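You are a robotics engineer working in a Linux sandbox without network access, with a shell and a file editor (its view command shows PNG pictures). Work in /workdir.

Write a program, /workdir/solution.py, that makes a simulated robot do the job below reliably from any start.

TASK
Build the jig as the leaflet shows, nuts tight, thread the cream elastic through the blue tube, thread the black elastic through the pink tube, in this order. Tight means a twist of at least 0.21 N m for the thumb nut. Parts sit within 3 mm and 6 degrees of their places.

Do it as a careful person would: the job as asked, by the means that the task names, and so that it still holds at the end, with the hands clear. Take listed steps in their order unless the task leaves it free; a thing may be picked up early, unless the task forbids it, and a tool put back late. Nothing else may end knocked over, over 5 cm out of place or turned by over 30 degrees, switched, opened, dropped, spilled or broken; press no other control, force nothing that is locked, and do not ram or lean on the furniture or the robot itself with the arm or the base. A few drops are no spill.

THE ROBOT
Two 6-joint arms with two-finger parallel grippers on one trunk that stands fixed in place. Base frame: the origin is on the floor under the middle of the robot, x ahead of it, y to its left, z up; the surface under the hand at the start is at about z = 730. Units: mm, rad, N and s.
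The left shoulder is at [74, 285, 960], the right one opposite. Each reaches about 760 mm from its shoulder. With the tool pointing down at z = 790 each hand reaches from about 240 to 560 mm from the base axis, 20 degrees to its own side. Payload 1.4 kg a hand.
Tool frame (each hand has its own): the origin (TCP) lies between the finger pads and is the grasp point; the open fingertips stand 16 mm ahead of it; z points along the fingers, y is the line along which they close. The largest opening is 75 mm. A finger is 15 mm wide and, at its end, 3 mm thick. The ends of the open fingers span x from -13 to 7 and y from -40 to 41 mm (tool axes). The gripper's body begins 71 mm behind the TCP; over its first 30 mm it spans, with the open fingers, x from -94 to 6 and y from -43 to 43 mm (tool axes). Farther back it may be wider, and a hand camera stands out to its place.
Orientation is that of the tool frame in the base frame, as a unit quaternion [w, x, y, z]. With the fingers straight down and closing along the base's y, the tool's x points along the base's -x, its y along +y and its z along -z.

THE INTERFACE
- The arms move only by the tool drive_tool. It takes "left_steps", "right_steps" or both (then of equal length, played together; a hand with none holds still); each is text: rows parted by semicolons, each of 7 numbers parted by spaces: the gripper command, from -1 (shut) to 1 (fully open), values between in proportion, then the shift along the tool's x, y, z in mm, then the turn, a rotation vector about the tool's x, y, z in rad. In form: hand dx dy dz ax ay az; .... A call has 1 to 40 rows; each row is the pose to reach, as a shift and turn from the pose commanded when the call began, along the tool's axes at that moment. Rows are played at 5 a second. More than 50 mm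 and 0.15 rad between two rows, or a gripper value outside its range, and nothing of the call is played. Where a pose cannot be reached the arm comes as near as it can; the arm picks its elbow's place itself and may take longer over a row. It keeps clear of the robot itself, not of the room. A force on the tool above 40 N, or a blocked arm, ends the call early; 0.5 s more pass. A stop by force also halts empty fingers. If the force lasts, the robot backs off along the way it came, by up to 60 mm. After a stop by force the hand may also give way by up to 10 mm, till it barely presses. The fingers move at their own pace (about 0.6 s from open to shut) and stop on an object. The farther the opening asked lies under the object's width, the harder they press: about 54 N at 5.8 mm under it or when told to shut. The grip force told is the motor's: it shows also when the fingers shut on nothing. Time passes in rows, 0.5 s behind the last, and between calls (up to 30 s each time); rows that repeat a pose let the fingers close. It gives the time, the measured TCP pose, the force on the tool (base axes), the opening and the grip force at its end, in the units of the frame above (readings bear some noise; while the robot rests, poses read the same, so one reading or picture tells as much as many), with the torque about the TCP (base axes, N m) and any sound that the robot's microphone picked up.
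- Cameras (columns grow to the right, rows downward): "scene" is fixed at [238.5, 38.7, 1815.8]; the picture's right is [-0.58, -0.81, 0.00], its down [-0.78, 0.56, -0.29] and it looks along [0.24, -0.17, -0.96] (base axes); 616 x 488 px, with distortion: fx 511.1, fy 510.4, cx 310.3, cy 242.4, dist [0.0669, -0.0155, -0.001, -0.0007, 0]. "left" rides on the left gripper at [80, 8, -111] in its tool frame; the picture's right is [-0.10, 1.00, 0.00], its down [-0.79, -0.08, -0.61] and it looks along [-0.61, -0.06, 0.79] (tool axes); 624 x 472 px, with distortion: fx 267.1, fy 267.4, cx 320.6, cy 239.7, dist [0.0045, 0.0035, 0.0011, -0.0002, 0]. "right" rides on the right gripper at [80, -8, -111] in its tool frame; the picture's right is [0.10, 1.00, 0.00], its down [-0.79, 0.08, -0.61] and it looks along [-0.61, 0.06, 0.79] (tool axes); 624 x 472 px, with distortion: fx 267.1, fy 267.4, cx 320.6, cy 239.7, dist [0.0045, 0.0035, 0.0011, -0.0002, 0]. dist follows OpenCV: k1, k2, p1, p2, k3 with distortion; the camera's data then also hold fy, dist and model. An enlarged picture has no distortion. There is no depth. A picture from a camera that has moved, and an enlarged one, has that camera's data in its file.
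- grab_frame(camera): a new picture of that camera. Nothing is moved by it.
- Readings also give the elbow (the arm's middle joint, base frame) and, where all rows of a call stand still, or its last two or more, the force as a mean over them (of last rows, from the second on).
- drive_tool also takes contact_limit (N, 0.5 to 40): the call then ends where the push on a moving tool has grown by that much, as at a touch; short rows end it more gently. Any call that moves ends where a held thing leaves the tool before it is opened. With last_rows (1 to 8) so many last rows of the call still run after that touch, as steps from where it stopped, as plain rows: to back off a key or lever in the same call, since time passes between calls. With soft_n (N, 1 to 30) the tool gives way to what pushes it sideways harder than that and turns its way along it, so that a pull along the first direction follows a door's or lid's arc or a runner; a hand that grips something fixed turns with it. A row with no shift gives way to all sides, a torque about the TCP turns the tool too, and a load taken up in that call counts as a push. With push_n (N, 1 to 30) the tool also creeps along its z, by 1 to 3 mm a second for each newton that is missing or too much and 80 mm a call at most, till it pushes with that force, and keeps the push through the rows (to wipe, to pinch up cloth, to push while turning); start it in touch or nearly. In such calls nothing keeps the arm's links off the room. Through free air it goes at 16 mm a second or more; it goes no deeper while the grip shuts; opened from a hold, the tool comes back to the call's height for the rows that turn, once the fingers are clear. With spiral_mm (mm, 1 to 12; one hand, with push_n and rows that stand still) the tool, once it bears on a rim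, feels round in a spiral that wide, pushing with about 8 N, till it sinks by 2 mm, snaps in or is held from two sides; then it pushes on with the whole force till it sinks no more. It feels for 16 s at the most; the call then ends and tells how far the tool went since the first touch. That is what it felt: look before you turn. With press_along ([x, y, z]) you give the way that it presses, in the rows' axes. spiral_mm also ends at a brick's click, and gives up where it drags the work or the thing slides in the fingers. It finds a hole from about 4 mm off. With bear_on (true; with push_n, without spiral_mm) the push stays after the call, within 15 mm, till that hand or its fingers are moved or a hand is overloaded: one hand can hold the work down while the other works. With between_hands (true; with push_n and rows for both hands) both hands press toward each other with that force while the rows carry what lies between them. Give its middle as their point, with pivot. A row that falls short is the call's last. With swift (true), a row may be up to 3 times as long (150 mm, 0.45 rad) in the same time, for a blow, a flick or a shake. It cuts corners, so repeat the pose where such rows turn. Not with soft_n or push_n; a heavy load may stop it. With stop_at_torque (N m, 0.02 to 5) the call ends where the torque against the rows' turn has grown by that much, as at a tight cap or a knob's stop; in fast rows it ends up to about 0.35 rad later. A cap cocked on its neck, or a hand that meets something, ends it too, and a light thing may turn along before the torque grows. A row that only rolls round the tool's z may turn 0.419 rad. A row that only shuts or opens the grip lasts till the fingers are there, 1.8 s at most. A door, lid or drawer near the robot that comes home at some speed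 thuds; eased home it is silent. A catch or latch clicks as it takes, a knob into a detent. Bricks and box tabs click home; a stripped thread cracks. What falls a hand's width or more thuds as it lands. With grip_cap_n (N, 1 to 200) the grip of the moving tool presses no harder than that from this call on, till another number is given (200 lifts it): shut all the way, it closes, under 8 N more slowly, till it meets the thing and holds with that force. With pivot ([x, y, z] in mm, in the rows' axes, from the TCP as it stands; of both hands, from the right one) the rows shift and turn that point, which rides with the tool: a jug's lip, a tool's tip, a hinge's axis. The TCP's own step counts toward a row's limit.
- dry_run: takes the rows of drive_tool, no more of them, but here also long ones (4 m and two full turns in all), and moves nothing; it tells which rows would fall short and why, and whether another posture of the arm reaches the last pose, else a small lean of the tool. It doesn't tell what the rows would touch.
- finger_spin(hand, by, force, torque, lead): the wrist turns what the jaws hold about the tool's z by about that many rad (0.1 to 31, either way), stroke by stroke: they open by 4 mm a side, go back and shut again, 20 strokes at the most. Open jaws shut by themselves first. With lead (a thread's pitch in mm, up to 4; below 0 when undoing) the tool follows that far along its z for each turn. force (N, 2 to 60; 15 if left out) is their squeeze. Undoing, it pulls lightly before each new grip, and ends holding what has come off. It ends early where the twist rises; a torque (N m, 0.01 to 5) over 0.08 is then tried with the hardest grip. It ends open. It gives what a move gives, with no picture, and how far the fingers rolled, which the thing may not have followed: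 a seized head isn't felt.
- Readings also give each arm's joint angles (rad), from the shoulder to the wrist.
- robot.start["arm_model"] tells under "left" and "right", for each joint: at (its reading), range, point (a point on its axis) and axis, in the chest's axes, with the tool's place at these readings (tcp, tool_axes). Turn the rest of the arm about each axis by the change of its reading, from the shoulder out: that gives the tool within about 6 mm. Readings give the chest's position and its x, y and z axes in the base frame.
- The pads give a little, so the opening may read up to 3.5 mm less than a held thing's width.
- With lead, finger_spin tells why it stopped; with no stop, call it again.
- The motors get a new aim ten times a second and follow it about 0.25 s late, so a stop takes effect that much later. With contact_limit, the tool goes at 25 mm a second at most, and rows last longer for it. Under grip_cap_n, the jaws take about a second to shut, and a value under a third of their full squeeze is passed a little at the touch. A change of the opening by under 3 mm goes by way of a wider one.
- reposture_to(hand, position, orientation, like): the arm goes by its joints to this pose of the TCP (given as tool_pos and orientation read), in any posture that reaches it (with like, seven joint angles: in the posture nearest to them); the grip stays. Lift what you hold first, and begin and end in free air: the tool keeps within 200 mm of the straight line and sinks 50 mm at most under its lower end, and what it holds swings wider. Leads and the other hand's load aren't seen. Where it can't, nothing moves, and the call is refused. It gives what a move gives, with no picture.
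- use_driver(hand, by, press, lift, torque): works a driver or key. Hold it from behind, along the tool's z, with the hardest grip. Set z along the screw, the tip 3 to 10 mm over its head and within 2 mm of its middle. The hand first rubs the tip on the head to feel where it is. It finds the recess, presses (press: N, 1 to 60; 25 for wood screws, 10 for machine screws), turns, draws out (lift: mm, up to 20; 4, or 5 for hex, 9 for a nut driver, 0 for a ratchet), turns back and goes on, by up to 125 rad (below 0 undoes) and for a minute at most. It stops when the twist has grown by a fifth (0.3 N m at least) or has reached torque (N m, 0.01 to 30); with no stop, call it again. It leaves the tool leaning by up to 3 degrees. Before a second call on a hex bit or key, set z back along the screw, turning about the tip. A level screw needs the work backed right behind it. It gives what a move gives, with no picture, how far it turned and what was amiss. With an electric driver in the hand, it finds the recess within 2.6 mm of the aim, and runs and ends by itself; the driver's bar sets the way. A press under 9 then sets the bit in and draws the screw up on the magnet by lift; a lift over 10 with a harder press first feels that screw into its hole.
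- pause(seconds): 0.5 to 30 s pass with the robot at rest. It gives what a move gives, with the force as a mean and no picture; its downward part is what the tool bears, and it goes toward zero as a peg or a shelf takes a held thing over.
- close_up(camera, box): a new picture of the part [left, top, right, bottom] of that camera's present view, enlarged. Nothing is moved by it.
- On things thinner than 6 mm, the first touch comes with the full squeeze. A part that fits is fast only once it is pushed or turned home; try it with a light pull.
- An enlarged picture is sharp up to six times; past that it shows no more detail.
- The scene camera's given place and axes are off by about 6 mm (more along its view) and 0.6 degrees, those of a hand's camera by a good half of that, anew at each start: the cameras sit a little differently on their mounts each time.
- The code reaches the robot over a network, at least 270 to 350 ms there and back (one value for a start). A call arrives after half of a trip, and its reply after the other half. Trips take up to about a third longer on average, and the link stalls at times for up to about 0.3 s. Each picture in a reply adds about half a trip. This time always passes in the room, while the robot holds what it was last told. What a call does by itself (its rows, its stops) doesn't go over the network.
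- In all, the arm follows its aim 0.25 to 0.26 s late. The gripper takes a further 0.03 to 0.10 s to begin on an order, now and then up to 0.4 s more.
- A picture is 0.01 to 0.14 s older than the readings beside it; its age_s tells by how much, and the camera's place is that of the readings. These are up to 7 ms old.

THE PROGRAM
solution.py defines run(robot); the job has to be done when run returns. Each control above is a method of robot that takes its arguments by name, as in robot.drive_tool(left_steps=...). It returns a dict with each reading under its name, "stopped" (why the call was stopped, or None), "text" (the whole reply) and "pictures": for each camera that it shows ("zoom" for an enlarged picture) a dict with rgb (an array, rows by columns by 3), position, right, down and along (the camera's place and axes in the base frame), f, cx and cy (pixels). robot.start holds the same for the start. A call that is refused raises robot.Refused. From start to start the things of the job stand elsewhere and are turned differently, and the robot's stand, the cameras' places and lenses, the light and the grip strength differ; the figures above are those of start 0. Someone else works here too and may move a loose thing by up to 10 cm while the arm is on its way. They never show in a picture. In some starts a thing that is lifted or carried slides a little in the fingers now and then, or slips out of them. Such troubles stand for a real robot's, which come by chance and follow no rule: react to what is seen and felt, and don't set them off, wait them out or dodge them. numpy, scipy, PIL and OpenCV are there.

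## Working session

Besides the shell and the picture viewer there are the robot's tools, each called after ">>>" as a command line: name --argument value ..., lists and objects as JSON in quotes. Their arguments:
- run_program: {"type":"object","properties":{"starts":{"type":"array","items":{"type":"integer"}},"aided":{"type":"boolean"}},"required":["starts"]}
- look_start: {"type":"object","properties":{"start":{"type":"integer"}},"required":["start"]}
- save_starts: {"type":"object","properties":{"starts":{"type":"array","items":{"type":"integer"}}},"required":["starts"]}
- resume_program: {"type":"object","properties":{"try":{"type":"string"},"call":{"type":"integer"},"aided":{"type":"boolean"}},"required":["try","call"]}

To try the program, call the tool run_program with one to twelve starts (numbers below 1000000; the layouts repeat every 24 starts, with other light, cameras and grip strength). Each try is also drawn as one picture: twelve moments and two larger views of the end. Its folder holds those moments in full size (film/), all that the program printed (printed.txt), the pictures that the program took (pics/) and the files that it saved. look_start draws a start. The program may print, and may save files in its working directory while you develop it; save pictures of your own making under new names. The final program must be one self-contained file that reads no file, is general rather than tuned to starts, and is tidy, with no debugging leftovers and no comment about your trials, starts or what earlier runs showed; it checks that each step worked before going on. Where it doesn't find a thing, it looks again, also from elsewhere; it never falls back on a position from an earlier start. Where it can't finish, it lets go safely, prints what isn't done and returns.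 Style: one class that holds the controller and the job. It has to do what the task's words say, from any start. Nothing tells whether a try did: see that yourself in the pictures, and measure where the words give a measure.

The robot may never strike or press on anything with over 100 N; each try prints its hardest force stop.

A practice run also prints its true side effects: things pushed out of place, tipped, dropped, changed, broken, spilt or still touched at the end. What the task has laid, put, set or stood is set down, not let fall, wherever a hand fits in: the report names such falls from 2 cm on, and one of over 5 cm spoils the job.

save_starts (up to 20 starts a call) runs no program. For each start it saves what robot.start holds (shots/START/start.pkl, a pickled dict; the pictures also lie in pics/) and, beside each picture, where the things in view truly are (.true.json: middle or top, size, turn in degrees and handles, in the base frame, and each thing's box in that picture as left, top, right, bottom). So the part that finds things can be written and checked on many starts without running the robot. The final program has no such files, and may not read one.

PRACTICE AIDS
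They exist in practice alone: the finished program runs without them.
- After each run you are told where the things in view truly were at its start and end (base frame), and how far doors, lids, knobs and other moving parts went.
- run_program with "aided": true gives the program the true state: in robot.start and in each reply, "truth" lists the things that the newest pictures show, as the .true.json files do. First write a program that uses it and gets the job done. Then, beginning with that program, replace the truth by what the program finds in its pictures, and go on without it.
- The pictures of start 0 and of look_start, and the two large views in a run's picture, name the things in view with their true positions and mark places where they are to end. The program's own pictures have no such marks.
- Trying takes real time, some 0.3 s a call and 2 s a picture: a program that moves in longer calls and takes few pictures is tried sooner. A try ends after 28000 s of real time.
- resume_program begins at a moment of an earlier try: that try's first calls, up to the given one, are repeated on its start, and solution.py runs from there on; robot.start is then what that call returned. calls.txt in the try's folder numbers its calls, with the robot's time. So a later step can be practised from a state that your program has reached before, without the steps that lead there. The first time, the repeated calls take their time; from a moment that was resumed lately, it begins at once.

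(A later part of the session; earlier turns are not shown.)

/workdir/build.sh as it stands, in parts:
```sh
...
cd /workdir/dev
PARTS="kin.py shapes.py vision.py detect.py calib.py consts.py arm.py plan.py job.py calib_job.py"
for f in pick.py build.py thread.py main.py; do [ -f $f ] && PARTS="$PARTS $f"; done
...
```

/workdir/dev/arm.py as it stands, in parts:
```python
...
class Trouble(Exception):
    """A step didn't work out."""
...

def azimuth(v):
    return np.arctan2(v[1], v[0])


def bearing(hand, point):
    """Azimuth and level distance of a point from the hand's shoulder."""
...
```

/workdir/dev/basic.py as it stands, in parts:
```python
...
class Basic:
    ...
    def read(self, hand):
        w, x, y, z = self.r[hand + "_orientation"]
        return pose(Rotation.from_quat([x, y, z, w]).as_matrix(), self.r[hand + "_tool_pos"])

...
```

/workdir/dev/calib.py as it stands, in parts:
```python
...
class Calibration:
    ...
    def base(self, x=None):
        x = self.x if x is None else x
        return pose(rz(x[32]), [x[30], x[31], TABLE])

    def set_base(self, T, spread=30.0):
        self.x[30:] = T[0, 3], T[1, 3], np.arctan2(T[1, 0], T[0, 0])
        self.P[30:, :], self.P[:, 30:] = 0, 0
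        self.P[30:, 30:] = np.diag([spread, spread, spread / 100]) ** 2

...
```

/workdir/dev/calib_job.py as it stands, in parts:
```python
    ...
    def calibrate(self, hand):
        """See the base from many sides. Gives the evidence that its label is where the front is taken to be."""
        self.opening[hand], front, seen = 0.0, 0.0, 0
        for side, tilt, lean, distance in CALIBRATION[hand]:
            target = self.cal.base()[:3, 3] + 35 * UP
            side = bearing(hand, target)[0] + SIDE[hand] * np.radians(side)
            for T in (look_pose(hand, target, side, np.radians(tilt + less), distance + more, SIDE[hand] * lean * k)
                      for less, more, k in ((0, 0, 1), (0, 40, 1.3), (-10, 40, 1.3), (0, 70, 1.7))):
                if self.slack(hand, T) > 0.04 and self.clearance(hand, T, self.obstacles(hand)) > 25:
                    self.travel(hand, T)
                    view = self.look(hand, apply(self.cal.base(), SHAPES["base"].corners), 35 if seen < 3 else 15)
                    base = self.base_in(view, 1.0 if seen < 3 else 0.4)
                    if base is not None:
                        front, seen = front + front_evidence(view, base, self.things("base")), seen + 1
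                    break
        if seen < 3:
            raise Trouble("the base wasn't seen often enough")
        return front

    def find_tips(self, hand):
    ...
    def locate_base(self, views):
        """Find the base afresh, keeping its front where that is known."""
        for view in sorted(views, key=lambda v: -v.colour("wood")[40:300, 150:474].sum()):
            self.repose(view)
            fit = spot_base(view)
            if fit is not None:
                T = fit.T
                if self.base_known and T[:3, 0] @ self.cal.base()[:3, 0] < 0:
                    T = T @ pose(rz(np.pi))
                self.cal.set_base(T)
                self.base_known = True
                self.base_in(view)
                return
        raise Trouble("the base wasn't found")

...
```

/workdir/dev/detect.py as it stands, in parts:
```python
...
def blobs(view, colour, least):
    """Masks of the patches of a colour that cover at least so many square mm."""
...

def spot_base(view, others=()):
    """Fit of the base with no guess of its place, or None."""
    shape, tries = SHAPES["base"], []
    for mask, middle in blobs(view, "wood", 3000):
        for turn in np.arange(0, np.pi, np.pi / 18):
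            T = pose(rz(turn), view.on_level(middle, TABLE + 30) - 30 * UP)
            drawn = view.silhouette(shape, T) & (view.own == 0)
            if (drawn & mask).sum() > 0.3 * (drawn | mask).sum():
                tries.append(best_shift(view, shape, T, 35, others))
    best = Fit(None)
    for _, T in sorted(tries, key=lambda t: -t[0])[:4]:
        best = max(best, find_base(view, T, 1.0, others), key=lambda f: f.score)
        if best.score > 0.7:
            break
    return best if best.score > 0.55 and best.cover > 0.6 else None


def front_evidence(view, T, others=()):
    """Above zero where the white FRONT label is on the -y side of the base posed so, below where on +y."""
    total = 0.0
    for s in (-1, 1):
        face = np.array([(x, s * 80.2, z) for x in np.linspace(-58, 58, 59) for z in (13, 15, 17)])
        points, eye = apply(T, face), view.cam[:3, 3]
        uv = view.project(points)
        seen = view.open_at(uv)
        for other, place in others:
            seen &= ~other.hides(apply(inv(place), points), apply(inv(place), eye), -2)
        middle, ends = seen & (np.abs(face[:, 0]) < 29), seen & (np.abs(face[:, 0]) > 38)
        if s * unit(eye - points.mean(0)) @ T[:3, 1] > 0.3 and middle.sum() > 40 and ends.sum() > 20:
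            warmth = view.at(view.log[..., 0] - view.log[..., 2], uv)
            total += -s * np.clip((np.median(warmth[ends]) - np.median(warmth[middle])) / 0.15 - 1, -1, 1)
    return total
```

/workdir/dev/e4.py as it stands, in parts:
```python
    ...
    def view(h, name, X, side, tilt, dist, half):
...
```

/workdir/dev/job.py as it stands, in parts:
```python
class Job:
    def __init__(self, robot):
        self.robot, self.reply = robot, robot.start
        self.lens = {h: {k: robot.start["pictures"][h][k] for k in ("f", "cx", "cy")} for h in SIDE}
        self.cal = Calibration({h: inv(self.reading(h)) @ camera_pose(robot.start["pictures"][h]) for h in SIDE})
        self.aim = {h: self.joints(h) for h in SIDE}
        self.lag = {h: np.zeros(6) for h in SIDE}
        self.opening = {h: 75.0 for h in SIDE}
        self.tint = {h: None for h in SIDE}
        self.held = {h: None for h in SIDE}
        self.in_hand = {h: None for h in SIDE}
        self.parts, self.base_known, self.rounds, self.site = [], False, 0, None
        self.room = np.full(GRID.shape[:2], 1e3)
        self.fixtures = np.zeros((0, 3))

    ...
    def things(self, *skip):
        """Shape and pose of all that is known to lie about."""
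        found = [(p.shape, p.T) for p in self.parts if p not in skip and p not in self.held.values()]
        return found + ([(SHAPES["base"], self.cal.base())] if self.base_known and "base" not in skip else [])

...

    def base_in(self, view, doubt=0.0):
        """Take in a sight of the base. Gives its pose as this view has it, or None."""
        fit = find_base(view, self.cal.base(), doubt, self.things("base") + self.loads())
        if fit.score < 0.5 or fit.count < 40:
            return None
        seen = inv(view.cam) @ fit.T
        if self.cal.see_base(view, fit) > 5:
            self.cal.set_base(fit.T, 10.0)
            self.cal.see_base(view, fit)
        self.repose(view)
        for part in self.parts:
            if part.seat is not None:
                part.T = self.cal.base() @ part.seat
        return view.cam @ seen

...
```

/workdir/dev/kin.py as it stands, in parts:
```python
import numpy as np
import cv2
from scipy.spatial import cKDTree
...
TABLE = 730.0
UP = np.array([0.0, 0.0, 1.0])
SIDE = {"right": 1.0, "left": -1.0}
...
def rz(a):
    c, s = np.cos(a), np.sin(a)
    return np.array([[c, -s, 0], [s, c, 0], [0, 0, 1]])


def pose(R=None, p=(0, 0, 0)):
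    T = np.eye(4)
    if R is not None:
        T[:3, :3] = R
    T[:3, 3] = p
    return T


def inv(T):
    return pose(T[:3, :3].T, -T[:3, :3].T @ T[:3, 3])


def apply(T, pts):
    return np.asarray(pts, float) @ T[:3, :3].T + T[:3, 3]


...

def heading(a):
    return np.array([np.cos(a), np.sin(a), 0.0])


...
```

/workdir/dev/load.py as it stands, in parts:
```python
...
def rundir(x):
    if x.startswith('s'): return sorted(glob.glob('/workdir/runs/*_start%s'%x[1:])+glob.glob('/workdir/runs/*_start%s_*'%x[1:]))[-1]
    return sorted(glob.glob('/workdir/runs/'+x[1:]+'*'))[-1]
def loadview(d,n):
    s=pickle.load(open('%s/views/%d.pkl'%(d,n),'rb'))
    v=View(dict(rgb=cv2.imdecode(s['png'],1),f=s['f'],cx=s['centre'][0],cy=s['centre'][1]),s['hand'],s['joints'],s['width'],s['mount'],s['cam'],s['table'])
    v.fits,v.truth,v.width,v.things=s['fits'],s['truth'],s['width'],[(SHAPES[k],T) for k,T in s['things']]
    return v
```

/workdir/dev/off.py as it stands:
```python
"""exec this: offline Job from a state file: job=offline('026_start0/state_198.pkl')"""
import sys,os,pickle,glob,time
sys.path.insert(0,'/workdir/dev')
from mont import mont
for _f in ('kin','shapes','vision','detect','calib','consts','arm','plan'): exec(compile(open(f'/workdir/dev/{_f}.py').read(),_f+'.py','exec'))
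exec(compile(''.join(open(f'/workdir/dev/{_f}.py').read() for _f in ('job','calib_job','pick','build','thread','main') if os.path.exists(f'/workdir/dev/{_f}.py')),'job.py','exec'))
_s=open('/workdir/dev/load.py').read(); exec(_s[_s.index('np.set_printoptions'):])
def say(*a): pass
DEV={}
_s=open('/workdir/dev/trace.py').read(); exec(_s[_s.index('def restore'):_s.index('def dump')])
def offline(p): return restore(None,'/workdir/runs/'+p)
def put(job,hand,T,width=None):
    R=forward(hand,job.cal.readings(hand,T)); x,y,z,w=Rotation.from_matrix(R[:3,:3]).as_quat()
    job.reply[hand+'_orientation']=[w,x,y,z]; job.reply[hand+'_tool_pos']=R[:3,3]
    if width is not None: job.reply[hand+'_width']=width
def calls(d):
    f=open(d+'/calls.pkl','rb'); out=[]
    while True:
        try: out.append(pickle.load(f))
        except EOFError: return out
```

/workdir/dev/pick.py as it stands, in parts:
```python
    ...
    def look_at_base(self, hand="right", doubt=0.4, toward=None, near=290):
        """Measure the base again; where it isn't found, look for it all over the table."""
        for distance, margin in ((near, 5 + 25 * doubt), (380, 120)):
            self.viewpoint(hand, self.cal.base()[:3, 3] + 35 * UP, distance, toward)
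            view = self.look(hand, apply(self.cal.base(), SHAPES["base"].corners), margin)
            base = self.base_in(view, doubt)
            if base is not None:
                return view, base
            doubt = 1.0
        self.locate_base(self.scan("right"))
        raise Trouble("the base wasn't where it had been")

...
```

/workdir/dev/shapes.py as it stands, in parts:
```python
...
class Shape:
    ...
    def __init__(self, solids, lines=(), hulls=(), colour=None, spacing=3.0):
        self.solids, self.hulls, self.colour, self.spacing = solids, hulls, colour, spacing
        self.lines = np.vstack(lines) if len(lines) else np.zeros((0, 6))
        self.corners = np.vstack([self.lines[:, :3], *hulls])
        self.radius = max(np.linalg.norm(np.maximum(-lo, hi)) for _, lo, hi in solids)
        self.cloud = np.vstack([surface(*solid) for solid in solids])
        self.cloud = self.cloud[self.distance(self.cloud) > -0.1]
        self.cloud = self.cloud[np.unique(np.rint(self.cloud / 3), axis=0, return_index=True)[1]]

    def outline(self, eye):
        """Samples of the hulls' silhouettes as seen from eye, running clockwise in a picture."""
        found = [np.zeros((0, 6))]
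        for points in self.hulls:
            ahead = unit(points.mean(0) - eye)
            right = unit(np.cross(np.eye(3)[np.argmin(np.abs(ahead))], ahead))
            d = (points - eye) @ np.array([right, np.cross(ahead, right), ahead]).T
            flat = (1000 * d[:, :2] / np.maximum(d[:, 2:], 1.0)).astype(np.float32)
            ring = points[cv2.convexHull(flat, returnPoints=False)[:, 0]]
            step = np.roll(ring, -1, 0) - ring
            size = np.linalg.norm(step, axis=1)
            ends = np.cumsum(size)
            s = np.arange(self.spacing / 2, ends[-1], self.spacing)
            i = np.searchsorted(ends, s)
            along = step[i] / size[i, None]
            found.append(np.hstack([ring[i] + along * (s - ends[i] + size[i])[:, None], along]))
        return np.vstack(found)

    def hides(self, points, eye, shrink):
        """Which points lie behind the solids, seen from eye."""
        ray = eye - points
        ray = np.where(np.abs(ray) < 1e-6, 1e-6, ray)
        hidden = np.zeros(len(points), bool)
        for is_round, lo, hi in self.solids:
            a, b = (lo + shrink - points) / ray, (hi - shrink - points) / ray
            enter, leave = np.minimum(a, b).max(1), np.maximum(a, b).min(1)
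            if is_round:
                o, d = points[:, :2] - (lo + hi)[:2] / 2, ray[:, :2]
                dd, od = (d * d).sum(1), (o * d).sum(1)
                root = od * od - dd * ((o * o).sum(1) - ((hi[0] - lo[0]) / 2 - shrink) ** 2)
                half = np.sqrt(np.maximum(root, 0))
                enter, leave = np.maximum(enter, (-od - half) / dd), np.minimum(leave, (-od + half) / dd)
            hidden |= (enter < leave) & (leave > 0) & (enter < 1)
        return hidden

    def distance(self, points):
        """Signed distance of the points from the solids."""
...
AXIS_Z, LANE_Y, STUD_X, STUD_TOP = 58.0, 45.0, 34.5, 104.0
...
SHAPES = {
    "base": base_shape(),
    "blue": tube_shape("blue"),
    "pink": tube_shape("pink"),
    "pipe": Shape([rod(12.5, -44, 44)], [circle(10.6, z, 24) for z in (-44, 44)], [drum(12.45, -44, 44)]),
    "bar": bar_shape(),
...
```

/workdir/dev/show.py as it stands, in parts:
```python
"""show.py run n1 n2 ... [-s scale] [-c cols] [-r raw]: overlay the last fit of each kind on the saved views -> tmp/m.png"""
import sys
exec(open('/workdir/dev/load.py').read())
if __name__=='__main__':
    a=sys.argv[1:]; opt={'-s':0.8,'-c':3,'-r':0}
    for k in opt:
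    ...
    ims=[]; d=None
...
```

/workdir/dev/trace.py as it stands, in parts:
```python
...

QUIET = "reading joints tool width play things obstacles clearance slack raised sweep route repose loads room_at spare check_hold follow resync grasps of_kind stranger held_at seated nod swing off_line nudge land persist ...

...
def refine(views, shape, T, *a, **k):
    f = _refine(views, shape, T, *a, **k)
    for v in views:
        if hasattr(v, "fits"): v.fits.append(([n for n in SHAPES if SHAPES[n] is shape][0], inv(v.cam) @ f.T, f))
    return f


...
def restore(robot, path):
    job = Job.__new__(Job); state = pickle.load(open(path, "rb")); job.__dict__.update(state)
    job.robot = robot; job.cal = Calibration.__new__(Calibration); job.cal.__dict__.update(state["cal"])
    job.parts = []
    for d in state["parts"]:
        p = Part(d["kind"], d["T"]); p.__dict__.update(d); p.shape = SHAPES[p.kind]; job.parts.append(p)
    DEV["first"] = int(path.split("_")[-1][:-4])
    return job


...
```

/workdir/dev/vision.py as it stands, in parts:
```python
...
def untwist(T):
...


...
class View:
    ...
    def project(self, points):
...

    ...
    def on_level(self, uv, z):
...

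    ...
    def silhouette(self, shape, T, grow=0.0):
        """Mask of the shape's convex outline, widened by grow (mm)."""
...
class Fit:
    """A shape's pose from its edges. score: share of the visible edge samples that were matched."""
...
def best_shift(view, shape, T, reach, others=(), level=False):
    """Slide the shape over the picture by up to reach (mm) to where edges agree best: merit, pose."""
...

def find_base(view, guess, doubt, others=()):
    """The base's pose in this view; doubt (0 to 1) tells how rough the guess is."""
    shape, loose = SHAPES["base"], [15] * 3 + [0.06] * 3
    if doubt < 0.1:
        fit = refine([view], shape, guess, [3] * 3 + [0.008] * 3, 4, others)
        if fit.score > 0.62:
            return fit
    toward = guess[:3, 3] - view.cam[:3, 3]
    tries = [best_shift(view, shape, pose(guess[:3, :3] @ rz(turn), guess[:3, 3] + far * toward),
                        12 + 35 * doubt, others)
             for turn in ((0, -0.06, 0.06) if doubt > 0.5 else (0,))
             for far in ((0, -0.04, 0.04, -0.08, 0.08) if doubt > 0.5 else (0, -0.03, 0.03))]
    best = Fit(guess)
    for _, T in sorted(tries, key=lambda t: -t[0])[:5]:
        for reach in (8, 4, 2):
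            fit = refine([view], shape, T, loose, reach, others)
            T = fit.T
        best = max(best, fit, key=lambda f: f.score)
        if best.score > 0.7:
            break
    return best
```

```bash
cd /workdir; for s in 0 1 2 3 4 5; do echo == $s; grep -E "seen_at [0-9]|confirm [a-z]+@|lowered|inspect [a-z]+@" runs/026_start$s/log.txt | grep -A2 -E "inspect bar" | grep -E "seen_at" | cut -c1-120; done; grep -E "landed|swept|result|set_on_stud right" runs/026_start2/log.txt | cut -c1-140 | sed -n 1,75p
```

```text
== 0
 413.8 #198      seen_at 0.95 128 [-0.1 -0.1 -0.5 -0.9 -0.3  0. ]
== 1
 351.6 #169      seen_at 0.95 123 [-0.1  0.3 -1.  -0.7 -0.4  0. ]
 417.7 #206      seen_at 0.83 145 [ 0.5 -0.5 -1.5  0.9  0.4 -0.1]
== 2
 458.6 #209      seen_at 0.96 134 [ 0.1 -0.3 -0.5 -1.1 -0.3 -0.2]
 496.1 #229      seen_at 0.87 112 [ 0.  -0.3 -6.9 -0.1 -0.1  0. ]
 765.1 #398      seen_at 0.87 109 [ 0.3  0.3  0.5  0.2  0.6 -0.3]
== 3
 533.8 #245      seen_at 0.94 110 [ 0.5 -0.9  0.7 -0.1 -0.2 -0.4]
 818.9 #418      seen_at 0.94 133 [ 0.3 -0.1 -3.9 -0.7 -0.  -0.2]
 880.0 #455      seen_at 0.93 122 [-0.2 -0.4 -0.8 -0.9 -0.  -0.7]
== 4
 511.7 #225      seen_at 0.96 136 [ 0.4 -0.5 -0.7 -1.  -0.6 -0.3]
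 597.0 #271      seen_at 0.93 106 [-0.4 -0.6 -1.6 -0.1  0.9 -0.3]
== 5
 310.0 #145      seen_at 0.83 101 [  0.8   0.3 -10.8   0.6  -0.5  -0.1]
 395.1 #172   set_on_stud right [34.5 0.0 76.5|z 0.00 0.00 -1.00] 6
 405.0 #177     landed -1.52 0.01 4.08
 407.6 #179     landed 0.48 -1.59 2.90
 416.3 #183    swept 0.02 [-2.6 -0.8  0.8]
 418.8 #184    swept 0.05 [-3.8 -0.9  0.6]
 421.2 #185    swept 0.03 [-1.1 -0.2  2.1]
 421.2 #186    result [ 2.6 -0.2 -0.1] [ 2.6 -0.2 -0.1]
 429.8 #192     landed 0.59 2.61 10.12
 432.3 #194     landed -1.10 2.15 6.84
 434.9 #196     landed 0.24 1.27 2.03
 443.7 #200    swept 0.26 [-0.5 -0.6  3.2]
 446.1 #201    swept -2.38 [-1.2  0.1  0.9]
 448.6 #202    swept -3.59 [-0.4  0.7  0. ]
 448.6 #203    result [ 0.1 -0.3 -4.3] [ 2.9 -0.7 -4.3]
 474.0 #216   set_on_stud right [-34.5 0.0 76.5|z 0.00 0.00 -1.00] 6
 483.9 #221     landed 0.11 -1.53 7.46
 488.3 #224    result [ 1.2 -0.5 -7.2] [ 5.7 -1.1 -7.2]
 505.6 #234   set_on_stud right [-34.5 0.0 76.5|z 0.00 0.00 -1.00] 6
 511.7 #239     landed 1.73 0.65 4.01
 514.2 #241     landed 0.30 0.39 9.17
 523.0 #245    swept 3.10 [-0.6 -1.1  5.7]
 525.4 #246    swept 3.00 [-1.8  0.5  4.3]
 527.9 #247    swept 2.99 [ 0.2 -0.5  5.8]
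 527.9 #248    result [-1.5  0.9  2.8] [-3.4  1.2  2.8]
 536.7 #254     landed -1.27 0.09 5.56
 539.3 #256     landed 0.61 0.37 4.02
 543.8 #259    result [ 4.4 -0.8 -7.7] [ 9.4 -1.4 -7.7]
 553.0 #265     landed 3.77 -1.55 10.87
 556.0 #267     landed 4.20 -0.12 6.12
 558.6 #269     landed -1.29 1.87 8.46
 561.2 #271     landed -1.64 -0.31 6.91
 563.7 #273     landed -0.02 -0.86 6.68
 572.4 #277    swept 5.49 [-1.6 -0.7  6.8]
 574.9 #278    swept 5.58 [-1.3 -0.1  5.2]
 577.4 #279    swept 5.58 [-1.1 -0.4  6.3]
 577.4 #280    result [-3.1 -0.1  5.9] [-7.2  0.5  5.9]
 585.9 #286     landed 0.88 0.23 10.40
 588.5 #288     landed -1.60 1.08 3.22
 591.1 #290     landed 2.61 -0.66 6.00
 593.7 #292     landed 2.67 -0.55 4.51
 596.4 #294     landed -2.33 1.20 8.16
 599.0 #296     landed -1.71 -1.05 5.70
 601.6 #298     landed 1.92 -0.75 6.04
 604.1 #300     landed -0.01 -0.29 5.59
 611.0 #303    swept 4.99 [-0.9 -0.8  6.8]
 613.5 #304    swept 4.99 [-2.6 -0.7  5. ]
 616.0 #305    swept 4.99 [1.3 0.1 7.7]
 616.0 #306    result [0.5 1.6 5. ] [-3.  2.  5.]
 624.5 #312     landed 0.07 -1.64 8.48
 633.2 #316    swept 2.69 [-2.1 -1.2  4.1]
 635.7 #317    swept -4.47 [-0.6 -0.3  0.5]
 638.1 #318    swept -4.49 [-0.1  0.1  0.8]
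 638.1 #319    result [ 2.9 -0.3 -2.1] [ 4.3 -0.4 -2.1]
 646.6 #325     landed -0.95 1.80 4.17
 649.2 #327     landed -0.56 -0.59 11.71
 651.8 #329     landed -0.03 0.23 7.95
 658.8 #332    swept 4.67 [-0.3 -0.6  7.1]
 661.2 #333    swept 4.77 [-1.5  0.3  6.4]
 663.7 #334    swept 4.76 [-0.4 -0.7  5.8]
 663.7 #335    result [-0.3  0.8  3. ] [-2.4  1.1  3. ]
 672.3 #341     landed 1.05 0.67 12.07
 674.9 #343     landed -1.51 -0.39 4.81
 677.4 #345     landed -0.35 1.12 6.24
 686.2 #349    swept 4.96 [ 0.  -0.2  6.2]
 688.6 #350    swept 5.26 [-0.3  0.9  4.9]
 691.1 #351    swept 5.16 [-1.1 -0.4  5.8]
 691.1 #352    result [-1.1  0.2  3. ] [-3.1  0.5  3. ]
 699.6 #358     landed 1.94 -0.86 10.34
 702.2 #360     landed 1.71 -1.79 5.23
 704.8 #362     landed -0.42 0.64 7.72
 713.5 #366    swept 5.15 [-0.1 -1.1  6.6]
 716.0 #367    swept 5.14 [-1.1  0.8  4.9]
 718.5 #368    swept 5.14 [-1.7 -1.8  4.4]
 718.5 #369    result [0.1 0.9 2.7] [-1.8  1.1  2.7]
 744.2 #384   set_on_stud right [-34.5 0.0 76.5|z 0.00 0.00 -1.00] 6
```

```bash
cd /workdir; for d in runs/01[2-9]* runs/02*; do if [ -f $d/log.txt ]; then echo $d picks $(grep -c "close_on -> True" $d/log.txt) slips $(grep -c "left the tool" $d/log.txt) thud $(grep -c "thud" $d/log.txt) moved $(grep -c " search right" $d/log.txt); fi; done; grep -h -B3 -A3 "left the tool" runs/*/log.txt | cut -c1-220 | head -40
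```

```text
runs/012_start0 picks 0 slips 0 thud 0 moved 0
runs/012_start2 picks 1 slips 0 thud 0 moved 1
runs/012_start9 picks 2 slips 0 thud 0 moved 0
runs/013_start9 picks 1 slips 0 thud 0 moved 0
runs/014_start9 picks 8 slips 0 thud 0 moved 0
runs/015_start9 picks 2 slips 1 thud 0 moved 0
runs/016_start9 picks 3 slips 0 thud 0 moved 0
runs/017_start9 picks 6 slips 1 thud 0 moved 1
runs/018_start9 picks 1 slips 0 thud 0 moved 0
runs/019_start9 picks 2 slips 1 thud 0 moved 1
runs/020_start9 picks 0 slips 0 thud 0 moved 0
runs/021_start9 picks 1 slips 0 thud 0 moved 0
runs/022_start9 picks 1 slips 0 thud 0 moved 0
runs/023_start9 picks 1 slips 0 thud 0 moved 0
runs/024_start9 picks 0 slips 0 thud 0 moved 0
runs/025_start9 picks 0 slips 0 thud 0 moved 0
runs/026_start0 picks 13 slips 0 thud 0 moved 0
runs/026_start1 picks 17 slips 0 thud 0 moved 0
runs/026_start2 picks 13 slips 0 thud 0 moved 1
runs/026_start3 picks 18 slips 0 thud 0 moved 1
runs/026_start4 picks 11 slips 0 thud 1 moved 2
runs/026_start5 picks 5 slips 0 thud 0 moved 0
 464.3 #50     put_down right
 464.3 #50      free_spot right bar@619,-504 [618.6 -504.3 737.1|z 0.00 -0.00 -1.00]
 464.3 #50      free_spot -> [435.0 -500.0 737.1|z -0.00 -0.00 -1.00]
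 467.0 #51         TEXT drive_tool stopped in row 9 (right hand): the held thing left the tool; the commanded pose is now the measured one
 467.0 #51      !! travel the clamp bar slipped out of the fingers
 467.0 #51     !! put_down the clamp bar slipped out of the fingers
 467.0 #51    !! shift the clamp bar slipped out of the fingers
--
 519.6 #6    pick -> True
 519.6 #6   take -> nut@462,-364
 519.6 #6   hover right [34.5 0.0 117.0|z 0.00 0.00 1.00] 1
 522.9 #7       TEXT drive_tool stopped in row 8 (right hand): the held thing left the tool; the commanded pose is now the measured one
 522.9 #7    !! travel the thumb nut slipped out of the fingers
 522.9 #7   !! hover the thumb nut slipped out of the fingers
 522.9 #7  !! screw_nut the thumb nut slipped out of the fingers
--
 519.1 #6    pick -> True
 519.1 #6   take -> nut@462,-365
 519.1 #6   hover right [34.5 0.0 117.0|z 0.00 0.00 1.00] 1
 522.5 #7       TEXT drive_tool stopped in row 8 (right hand): the held thing left the tool; the commanded pose is now the measured one
 522.5 #7    !! travel the thumb nut slipped out of the fingers
 522.5 #7   !! hover the thumb nut slipped out of the fingers
 522.5 #7  !! screw_nut the thumb nut slipped out of the fingers
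```

```bash
cd /workdir; for s in 2 3 5; do grep -B8 "doesn't sit right" runs/026_start$s/log.txt | grep -E "look right|lowered" | head -2| cut -c1-150; done; grep -E "^ *(7[3-9][0-9]|8[0-2][0-9])\.[0-9]" runs/026_start1/log.txt | grep -E "base_in|look right" | head -12 | cut -c1-170; echo; awk '$1>600' runs/026_start4/log.txt | grep -E "base_in|look right|!!|felt" | cut -c1-190 | sed -n 1,60p
```

```text
 496.1 #229     look right v55 zoom 2.4 cpu 0.0
 818.9 #418     look right v104 zoom 2.5 cpu 0.0
 310.0 #145     look right v40 zoom 2.5 cpu 0.0
 730.2 #319       look right v79 zoom 3.8 cpu 0.0
 734.0 #321       look right v80 zoom 3.5 cpu 0.0
 741.3 #325       look right v81 zoom 3.8 cpu 0.0
 745.2 #327       look right v82 zoom 3.3 cpu 0.0
 771.4 #340      look right v83 zoom 4.0 cpu 0.0
 788.3 #348      look right v84 zoom 2.2 cpu 0.0
 788.3 #348      base_in v84 0.05 -> [ 1.9  0.8 -0.3  0.  -0.4  0.2] fit(0.76 n49 c0.12 [398.3 -175.2 729.7|z 0.00 -0.01 1.00]) cpu 0.2
 792.6 #351      look right v85 zoom 2.1 cpu 0.0
 792.6 #351      base_in v85 0.05 -> None fit(0.76 n33 c0.08 [399.1 -177.0 729.1|z 0.00 -0.00 1.00]) cpu 0.1
 796.0 #353       look right v86 zoom 2.3 cpu 0.0
 796.0 #353       base_in v86 1.00 -> [ 1.4 -0.4  2.4 -0.9  0.3 -0.1] fit(0.82 n157 c0.37 [399.6 -175.8 732.5|z -0.02 0.01 1.00]) cpu 1.0
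 800.3 #355       look right v87 zoom 2.2 cpu 0.0

 601.5 #273      look right v70 zoom 3.8 cpu 0.0
 612.5 #279      look right v71 zoom 2.1 cpu 0.0
 612.5 #279      base_in v71 0.05 -> [0.7 1.  1.4 0.  0.2 0.1] fit(0.82 n55 c0.13 [400.6 -145.1 731.4|z -0.00 0.00 1.00]) cpu 0.1
 616.7 #282      look right v72 zoom 2.1 cpu 0.0
 616.7 #282      base_in v72 0.05 -> [-0.1 -0.2  0.9 -0.  -0.  -0. ] fit(0.88 n42 c0.10 [401.9 -145.8 730.9|z -0.00 -0.00 1.00]) cpu 0.1
 619.2 #284      look right v73 zoom 2.1 cpu 0.0
 619.2 #284      base_in v73 0.05 -> [-0.3  0.3  0.9 -0.   0.1 -0. ] fit(0.79 n47 c0.11 [401.5 -146.0 730.9|z -0.00 0.00 1.00]) cpu 0.1
 630.8 #290     look right v74 zoom 2.1 cpu 0.0
 630.8 #290     base_in v74 0.05 -> [ 0.6  0.1  0.6 -0.  -0.   0. ] fit(0.88 n41 c0.10 [401.5 -145.1 730.6|z -0.00 -0.00 1.00]) cpu 0.1
 635.0 #293      look right v75 zoom 2.1 cpu 0.0
 635.0 #293      base_in v75 0.05 -> [ 0.1 -0.1  2.9 -0.  -0.   0.1] fit(0.92 n51 c0.12 [401.8 -145.6 733.0|z -0.00 -0.00 1.00]) cpu 0.2
 639.2 #296      look right v76 zoom 2.0 cpu 0.0
 639.2 #296      base_in v76 0.05 -> [ 0.  -0.2  0.7 -0.   0.  -0. ] fit(0.90 n49 c0.12 [401.8 -145.7 730.8|z -0.00 0.00 1.00]) cpu 0.1
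 641.7 #298      look right v77 zoom 2.0 cpu 0.0
 641.7 #298      base_in v77 0.05 -> [ 0.6 -0.   0.4 -0.  -0.3  0. ] fit(0.92 n50 c0.13 [401.5 -145.2 730.5|z 0.00 -0.00 1.00]) cpu 0.1
 644.2 #300      look right v78 zoom 2.0 cpu 0.0
 644.2 #300      base_in v78 0.05 -> [ 0.7 -0.1  2.   0.  -0.3  0. ] fit(0.85 n48 c0.12 [401.6 -145.2 732.0|z 0.00 -0.01 1.00]) cpu 0.1
 648.5 #303     look right v79 zoom 2.0 cpu 0.0
 648.5 #303     base_in v79 0.05 -> [-0.   0.1 -0.3 -0.  -0.1 -0. ] fit(0.80 n41 c0.10 [401.5 -145.9 729.7|z -0.00 -0.00 1.00]) cpu 0.1
 657.7 #307    look right v80 zoom 1.9 cpu 0.0
 657.7 #307    base_in v80 0.05 -> [-0.  -0.  -8.7 -0.9 -0.2 -0. ] fit(0.81 n86 c0.23 [403.1 -143.1 721.3|z -0.02 -0.01 1.00]) cpu 0.6
 673.0 #312     felt 2.91 2.85 0.09
 674.6 #313     felt 2.97 2.89 0.28
 676.2 #314     felt 3.03 2.93 0.55
 677.9 #315     felt 3.09 2.98 0.60
 679.5 #316     felt 3.15 3.03 0.68
 684.5 #320    look right v81 zoom 2.3 cpu 0.0
 684.5 #320    base_in v81 0.05 -> [-0.4  0.4 -0.4  0.1  0.1 -0. ] fit(0.79 n150 c0.36 [399.7 -145.4 729.6|z 0.00 0.00 1.00]) cpu 1.2
 684.5 #320  !! screw_nut the thumb nut isn't down on its bar
 688.0 #322    look right v82 zoom 2.2 cpu 0.0
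 688.0 #322    base_in v82 0.05 -> [ 0.7  0.6 -1.5  0.1 -0.3  0.1] fit(0.70 n152 c0.37 [399.2 -143.8 728.4|z 0.00 -0.01 1.00]) cpu 0.2
 698.9 #326    look right v83 zoom 1.9 cpu 0.0
 698.9 #326    base_in v83 0.05 -> [ 3.6 -0.7  1.7  0.  -0.8  0.1] fit(0.91 n81 c0.22 [399.4 -139.9 731.6|z 0.00 -0.02 1.00]) cpu 0.6
 719.0 #332    look right v84 zoom 1.9 cpu 0.0
 719.0 #332    base_in v84 0.05 -> [-0.  -0.  -8.9 -0.5 -0.  -0. ] fit(0.74 n88 c0.24 [401.2 -142.4 721.1|z -0.01 -0.00 1.00]) cpu 0.6
 728.3 #337     felt 0.18 0.12 0.32
 729.9 #338     felt 0.24 0.14 0.66
 731.5 #339     felt 0.30 0.17 0.96
 733.2 #340     felt 0.36 0.23 0.91
 739.9 #344    look right v85 zoom 2.7 cpu 0.0
 739.9 #344    base_in v85 0.05 -> None fit(0.28 n138 c0.36 [405.8 -132.7 729.0|z -0.04 0.04 1.00]) cpu 0.9
 744.2 #346     look right v86 zoom 2.3 cpu 0.0
 744.2 #346     base_in v86 1.00 -> None fit(0.13 n303 c0.66 [426.6 -169.5 745.6|z 0.03 -0.10 0.99]) cpu 2.1
 748.7 #348     look right v87 zoom 1.8 cpu 0.0
 748.7 #348     base_in v87 1.00 -> None fit(0.25 n292 c0.68 [418.7 -122.4 695.7|z 0.02 0.02 1.00]) cpu 2.0
 754.3 #350      look right v88 zoom 1.0 cpu 0.0
 756.9 #352      look right v89 zoom 1.0 cpu 0.0
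 760.0 #354      look right v90 zoom 1.0 cpu 0.0
 762.6 #356      look right v91 zoom 1.0 cpu 0.0
 762.6 #356     !! locate_base the base wasn't found
 762.6 #356    !! look_at_base the base wasn't found
 762.6 #356   !! inspect the base wasn't found
 762.6 #356  !! screw_nut the base wasn't found
 777.6 #358    look right v92 zoom 2.7 cpu 0.0
 777.6 #358    base_in v92 0.05 -> None fit(0.25 n134 c0.31 [405.5 -132.0 723.9|z -0.01 0.06 1.00]) cpu 1.2
 781.9 #360     look right v93 zoom 2.4 cpu 0.0
 781.9 #360     base_in v93 1.00 -> None fit(0.20 n255 c0.61 [410.2 -108.7 712.7|z -0.02 -0.01 1.00]) cpu 2.5
 786.8 #362     look right v94 zoom 1.8 cpu 0.0
 786.8 #362     base_in v94 1.00 -> None fit(0.24 n315 c0.71 [419.6 -119.7 691.0|z -0.02 0.02 1.00]) cpu 1.8
 792.2 #364      look right v95 zoom 1.0 cpu 0.0
```

```bash
cd /workdir; python3 dev/show.py r026_start4 76 80 84 86 87 89 r026_start1 85 r026_start2 55 r026_start5 40 -s 0.7
```

```text
(no output)
```

View /workdir/tmp/m.png

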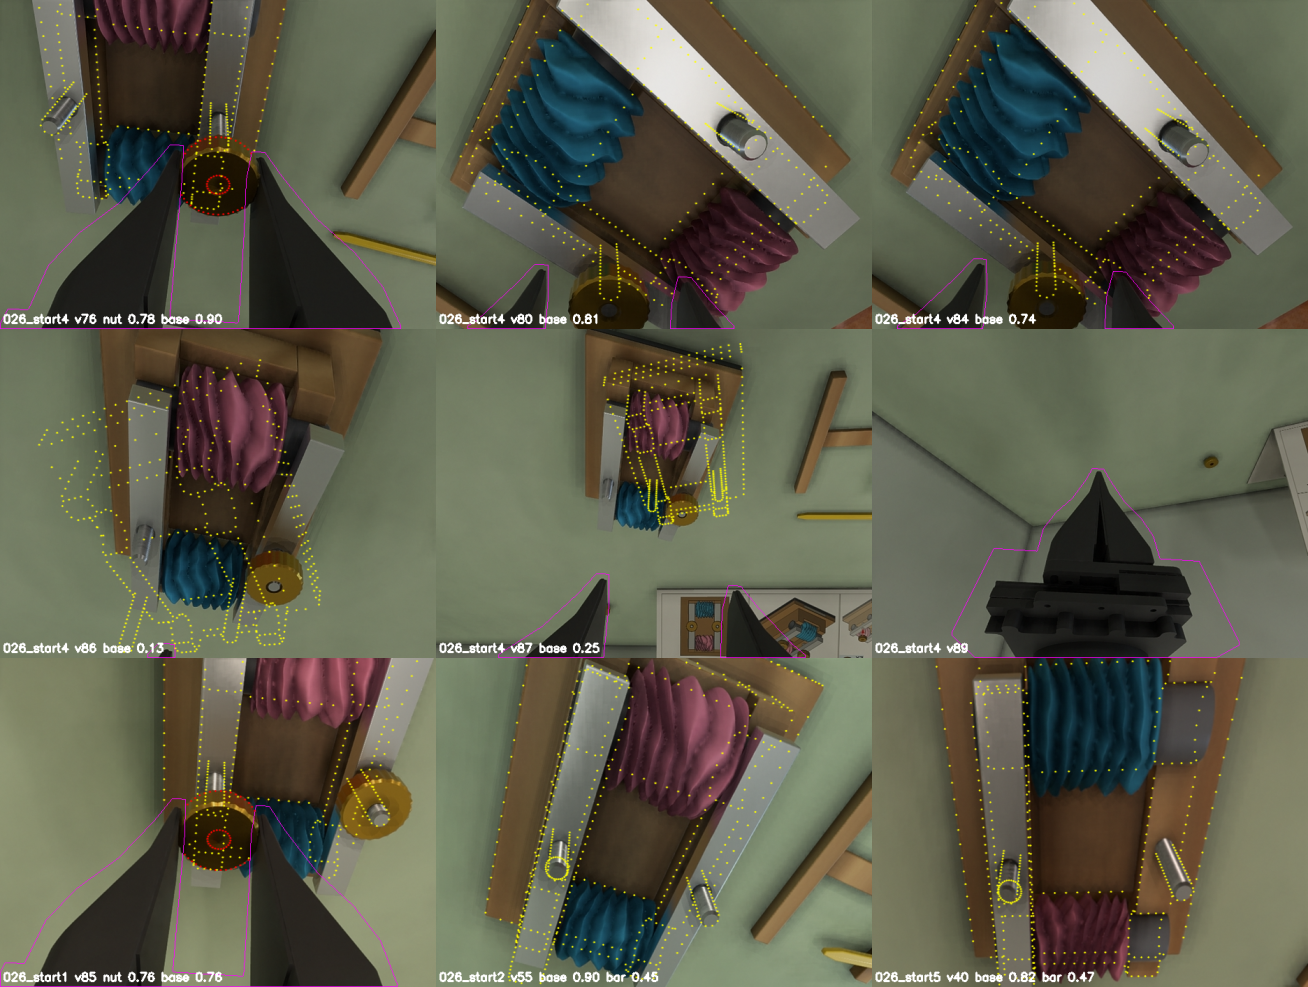

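```bash
cd /workdir/dev; python3 - <<'E'
import re
def sub(f,a,b,n=1):
    s=open(f).read(); assert s.count(a)>=1,(f,a); open(f,'w').write(s.replace(a,b) if n==0 else s.replace(a,b,n))
sub('kin.py','import numpy as np\n','import copy\n\nimport numpy as np\n')
sub('shapes.py','''        self.solids, self.hulls, self.colour, self.spacing = solids, hulls, colour, spacing
''','''        self.solids, self.hulls, self.colour, self.spacing, self.riders = solids, hulls, colour, spacing, []
''')
sub('shapes.py','''    def outline(self, eye):''','''    def carrying(self, riders):
        """This shape with others, given as shape and pose, fixed to it. The bars lend it their edges."""
        whole = copy.copy(self)
        whole.riders = [(shape, inv(T)) for shape, T in riders]
        whole.lines = np.vstack([self.lines] + [
            np.hstack([apply(T, shape.lines[:, :3]), shape.lines[:, 3:] @ T[:3, :3].T])[np.abs(shape.lines[:, 0]) > 6]
            for shape, T in riders if shape is SHAPES["bar"]])
        return whole

    def outline(self, eye):''')
sub('shapes.py','''            hidden |= (enter < leave) & (leave > 0) & (enter < 1)
''','''            hidden |= (enter < leave) & (leave > 0) & (enter < 1)
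        for shape, back in self.riders:
            hidden |= shape.hides(apply(back, points), apply(back, eye), -1.0 if shape.colour else shrink)
''')
s=open('vision.py').read(); i=s.index('def find_base')
s=s[:i]+'''def find_base(view, shape, guess, doubt, others=(), calibrated=False):
    """The base's pose in this view; doubt (0 to 3) tells how rough the guess is.

    A calibrated camera knows the table's height and tilt, so then only the place on it is sought.
    """
    best = Fit(guess)
    if doubt < 0.1:
        best = refine([view], shape, guess, [3, 3, 2] + [0.008] * 3, 4, others)
        if best.score > 0.62:
            return best
    loose = [12, 12, 2, 0.006, 0.006, 0.06] if calibrated else [15] * 3 + [0.06] * 3
    toward, n = guess[:3, 3] - view.cam[:3, 3], int(doubt ** 2 + 0.7)
    tries = [best_shift(view, shape, pose(guess[:3, :3] @ rz(turn), guess[:3, 3] + far * toward),
                        12 + 35 * doubt, others, calibrated)
             for turn in 0.06 * np.arange(-n, n + 1)
             for far in ((0,) if calibrated else (0, -0.04, 0.04, -0.08, 0.08) if n else (0, -0.03, 0.03))]
    for _, T in sorted(tries, key=lambda t: -t[0])[:5]:
        for reach in (8, 4, 2):
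            fit = refine([view], shape, pose(rz(azimuth(T[:3, 0])), [*T[:2, 3], TABLE]) if calibrated else T,
                         loose, reach, others)
            T = fit.T
        best = max(best, fit, key=lambda f: f.score)
        if best.score > 0.7:
            break
    return best
'''
open('vision.py','w').write(s)
sub('plan.py','''def azimuth(v):
    return np.arctan2(v[1], v[0])


''','')
sub('kin.py','''def heading(a):''','''def azimuth(v):
    return np.arctan2(v[1], v[0])


def heading(a):''')
s=open('detect.py').read(); i=s.index('def spot_base'); j=s.index('def front_evidence')
s=s[:i]+'''def spot_base(view, shape, yaw, calibrated):
    """Fit of the base, turned by a quarter turn at most from yaw, with no guess of its place; or None."""
    tries = []
    for mask, middle in blobs(view, "wood", 1200 if shape.riders else 3000):
        for turn in yaw + np.arange(-9, 9) * np.pi / 18:
            T = pose(rz(turn), view.on_level(middle, TABLE + 30) - 30 * UP)
            drawn = view.silhouette(shape, T) & (view.own == 0)
            if shape.riders or (drawn & mask).sum() > 0.3 * (drawn | mask).sum():
                tries.append(best_shift(view, shape, T, 70 if shape.riders else 35, (), calibrated))
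    best = Fit(None)
    for _, T in sorted(tries, key=lambda t: -t[0])[:4]:
        best = max(best, find_base(view, shape, T, 1.0, (), calibrated), key=lambda f: f.score)
        if best.score > 0.7:
            break
    return best if best.score > 0.55 and best.cover > 0.6 else None


'''+s[j:]
open('detect.py','w').write(s)
sub('job.py','''        fit = find_base(view, self.cal.base(), doubt, self.things("base") + self.loads())
        if fit.score < 0.5 or fit.count < 40:
            return None
''','''        others = [(p.shape, p.T) for p in self.parts if p.seat is None and p not in self.held.values()]
        fit = find_base(view, self.jig(), self.cal.base(), doubt, others + self.loads(), self.calibrated[view.hand])
        if fit.score < 0.5 or fit.count < 40:
            return None
''')
sub('job.py','''    def base_in(self''','''    def jig(self):
        """The base's shape with all that sits in it."""
        return SHAPES["base"].carrying([(p.shape, p.seat) for p in self.parts if p.seat is not None])

    def base_in(self''')
sub('job.py','''        self.held = {h: None for h in SIDE}
''','''        self.calibrated = {h: False for h in SIDE}
        self.held = {h: None for h in SIDE}
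''')
sub('calib_job.py','''            raise Trouble("the base wasn't seen often enough")
''','''            raise Trouble("the base wasn't seen often enough")
        self.calibrated[hand] = True
''')
sub('calib_job.py','''            fit = spot_base(view)
            if fit is not None:
                T = fit.T
                if self.base_known and T[:3, 0] @ self.cal.base()[:3, 0] < 0:
                    T = T @ pose(rz(np.pi))
                self.cal.set_base(T)
''','''            fit = spot_base(view, self.jig(), azimuth(self.cal.base()[:3, 0]), self.calibrated[view.hand])
            if fit is not None:
                self.cal.set_base(fit.T)
''')
sub('pick.py','''            doubt = 1.0
        self.locate''','''            doubt = 3.0 if self.calibrated[hand] else 1.0
        self.locate''')
sub('trace.py','''    job.robot = robot;''','''    job.__dict__.setdefault("calibrated", {"right": True, "left": False})
    job.robot = robot;''')
sub('trace.py','''[n for n in SHAPES if SHAPES[n] is shape][0]''','''([n for n in SHAPES if SHAPES[n] is shape] + ["base"])[0]''')
sub('trace.py','QUIET = "reading','QUIET = "jig reading')
E
cat > /workdir/tmp/t3.py <<'E'
exec(open('/workdir/dev/off.py').read())
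def test(run,state,ns,doubt=0.05):
    job=offline(run+'/state_%d.pkl'%state); d=rundir('r'+run)
    for n in ns:
        v=loadview(d,n); guess=[T for s,T in v.things if s is SHAPES['base']][0]
        riders=[(s,inv(guess)@T) for s,T in v.things if s is not SHAPES['base'] and (np.abs((inv(guess)@T)[:2,3])<60).all()]
        loads=[(SHAPES[k],v.cam@T) for k,T,s in v.fits if k=='nut'][-1:] if v.width<40 else []
        t=time.time(); f=find_base(v,SHAPES['base'].carrying(riders),guess,doubt,loads,True); t=time.time()-t
        g=refine([v],SHAPES['base'],guess,[3,3,2]+[.008]*3,4,[(s,guess@T) for s,T in riders]+loads)
        st=[v.project(apply(x.T,[[s*STUD_X,0,104] for s in (-1,1)])) for x in (f,g)]
        print(n,'%.2f n%d'%(f.score,f.count),untwist(inv(guess)@f.T)*[1,1,1,57,57,57],'| old %.2f n%d'%(g.score,g.count),untwist(inv(guess)@g.T)[:3],'studs mm',((st[0]-st[1])*150/v.f).ravel(),'%.1fs'%t)
test('026_start4',271,[71,72,73,75,76,78,80,81,82,83,84])
test('026_start4',271,[85,86,87,93,94],3.0)
test('026_start1',206,[56,57,58,60,62,84,85,86,87])
E
cd /workdir; python3 tmp/t3.py
```

```text
71 0.66 n172 [ 1.16  1.51 -0.91  0.02  0.12  0.64] | old 0.82 n55 [0.83 1.14 1.37] studs mm [ 0.8  -0.95  0.15 -1.45] 0.4s
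72 0.68 n144 [ 0.24 -0.84 -1.28 -0.13 -0.26 -0.16] | old 0.67 n52 [ 0.09  0.15 -0.54] studs mm [ 0.11  0.22 -0.42  0.49] 0.1s
73 0.67 n159 [ 0.13 -0.6  -1.34 -0.12 -0.22 -0.05] | old 0.79 n48 [-0.28  0.28  0.89] studs mm [ 0.7  -0.54 -0.33 -0.38] 0.1s
75 0.69 n160 [-0.05 -1.41 -0.94 -0.3  -0.25 -0.04] | old 0.92 n52 [ 0.09 -0.17  2.66] studs mm [ 0.82 -1.01 -0.49 -0.92] 0.1s
76 0.72 n163 [ 0.41 -0.81 -1.31 -0.25 -0.26 -0.04] | old 0.90 n50 [-0.   -0.18  0.76] studs mm [ 0.67 -0.79 -0.15 -0.71] 0.1s
78 0.73 n158 [ 0.39 -1.01 -1.69 -0.27 -0.31 -0.19] | old 0.85 n47 [ 0.64 -0.11  1.9 ] studs mm [ 1.13 -1.42 -0.28 -1.33] 0.1s
80 0.68 n190 [ 3.74 -6.06 -1.61 -0.09 -0.2   0.23] | old 0.53 n102 [ 0.56 -0.52 -0.92] studs mm [-8.8  -1.24 -6.59 -1.03] 0.4s
81 0.71 n307 [-1.22  3.79 -0.16 -0.06 -0.08 -2.19] | old 0.33 n141 [-0.65 -0.29 -0.9 ] studs mm [-3.3  -1.64 -1.59 -1.03] 0.4s
82 0.66 n314 [ 1.07  0.49 -0.19 -0.14 -0.03  0.06] | old 0.69 n147 [ 0.92  0.46 -0.69] studs mm [ 0.26 -0.49  0.28 -0.82] 0.1s
83 0.45 n205 [ 3.46 -0.26  0.13 -0.1   0.11  0.21] | old 0.63 n101 [ 1.08 -0.35 -0.16] studs mm [-2.87  2.85 -1.6   1.88] 0.4s
84 0.49 n228 [ 3.45 -0.85 -0.03 -0.   -0.25  0.65] | old 0.57 n108 [ 1.41 -0.81 -0.75] studs mm [-2.82  2.48 -1.64  1.94] 0.5s
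85 0.44 n186 [-11.23  12.66   0.13   0.09   0.18 -24.5 ] | old 0.23 n95 [ 0.16  0.85 -0.73] studs mm [ -1.48 -29.78 -10.94  -2.56] 2.6s
86 0.49 n302 [-10.86  12.96   0.01   0.01   0.16 -23.6 ] | old 0.21 n165 [0.51 0.79 0.89] studs mm [-11.56 -12.33  -9.15   1.49] 3.1s
87 0.55 n369 [-11.67  11.36  -0.39  -0.12   0.09 -23.81] | old 0.32 n225 [ 0.23 -0.35 -0.87] studs mm [-8.22 -9.01 -6.95  1.73] 3.2s
93 0.48 n292 [-10.86  13.06   0.2    0.03   0.14 -23.56] | old 0.24 n147 [0.17 0.13 0.25] studs mm [-11.77 -12.3   -9.29   1.69] 2.9s
94 0.55 n366 [-11.68  11.49  -0.42  -0.19   0.07 -23.9 ] | old 0.25 n244 [-0.89 -0.02 -0.27] studs mm [-7.96 -9.3  -6.53  1.75] 3.3s
56 0.00 n0 [0. 0. 0. 0. 0. 0.] | old 0.00 n0 [0. 0. 0.] studs mm [0. 0. 0. 0.] 0.1s
57 0.00 n0 [0. 0. 0. 0. 0. 0.] | old 0.00 n0 [0. 0. 0.] studs mm [0. 0. 0. 0.] 0.1s
58 0.00 n0 [0. 0. 0. 0. 0. 0.] | old 0.00 n0 [0. 0. 0.] studs mm [0. 0. 0. 0.] 0.1s
60 0.72 n160 [ 0.6  -0.47 -1.05 -0.31 -0.33 -0.18] | old 0.96 n50 [0.4  0.45 0.23] studs mm [ 0.23 -0.5  -0.3  -0.18] 0.1s
62 0.77 n139 [ 0.28 -0.54 -1.33 -0.25 -0.33 -0.22] | old 0.95 n42 [0.12 0.27 0.13] studs mm [ 0.31 -0.59 -0.28 -0.29] 0.1s
84 0.66 n137 [ 1.06 -0.77 -1.28  0.05 -0.04 -0.12] | old 0.76 n50 [ 1.9   0.86 -0.26] studs mm [-0.22  0.8  -0.95  0.85] 0.5s
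85 0.62 n116 [-0.2  -1.3  -2.02  0.32 -0.08 -0.27] | old 0.85 n33 [ 0.34 -0.   -0.67] studs mm [-0.51  0.65 -1.36  0.83] 0.1s
86 0.53 n310 [ 1.82  0.12 -0.16  0.1  -0.2   0.12] | old 0.69 n143 [1.8  0.18 0.06] studs mm [-0.04 -0.07 -0.08 -0.07] 0.6s
87 0.60 n136 [-0.13  0.45 -1.03 -0.01 -0.1   0.22] | old 0.88 n48 [ 0.23  0.59 -1.02] studs mm [-0.34  0.32 -0.34  0.08] 0.5sTraceback (most recent call last):
  File "<stdin>", line 51, in <module>
  File "<stdin>", line 3, in sub
AssertionError: ('plan.py', 'def azimuth(v):\n    return np.arctan2(v[1], v[0])\n\n\n')
```

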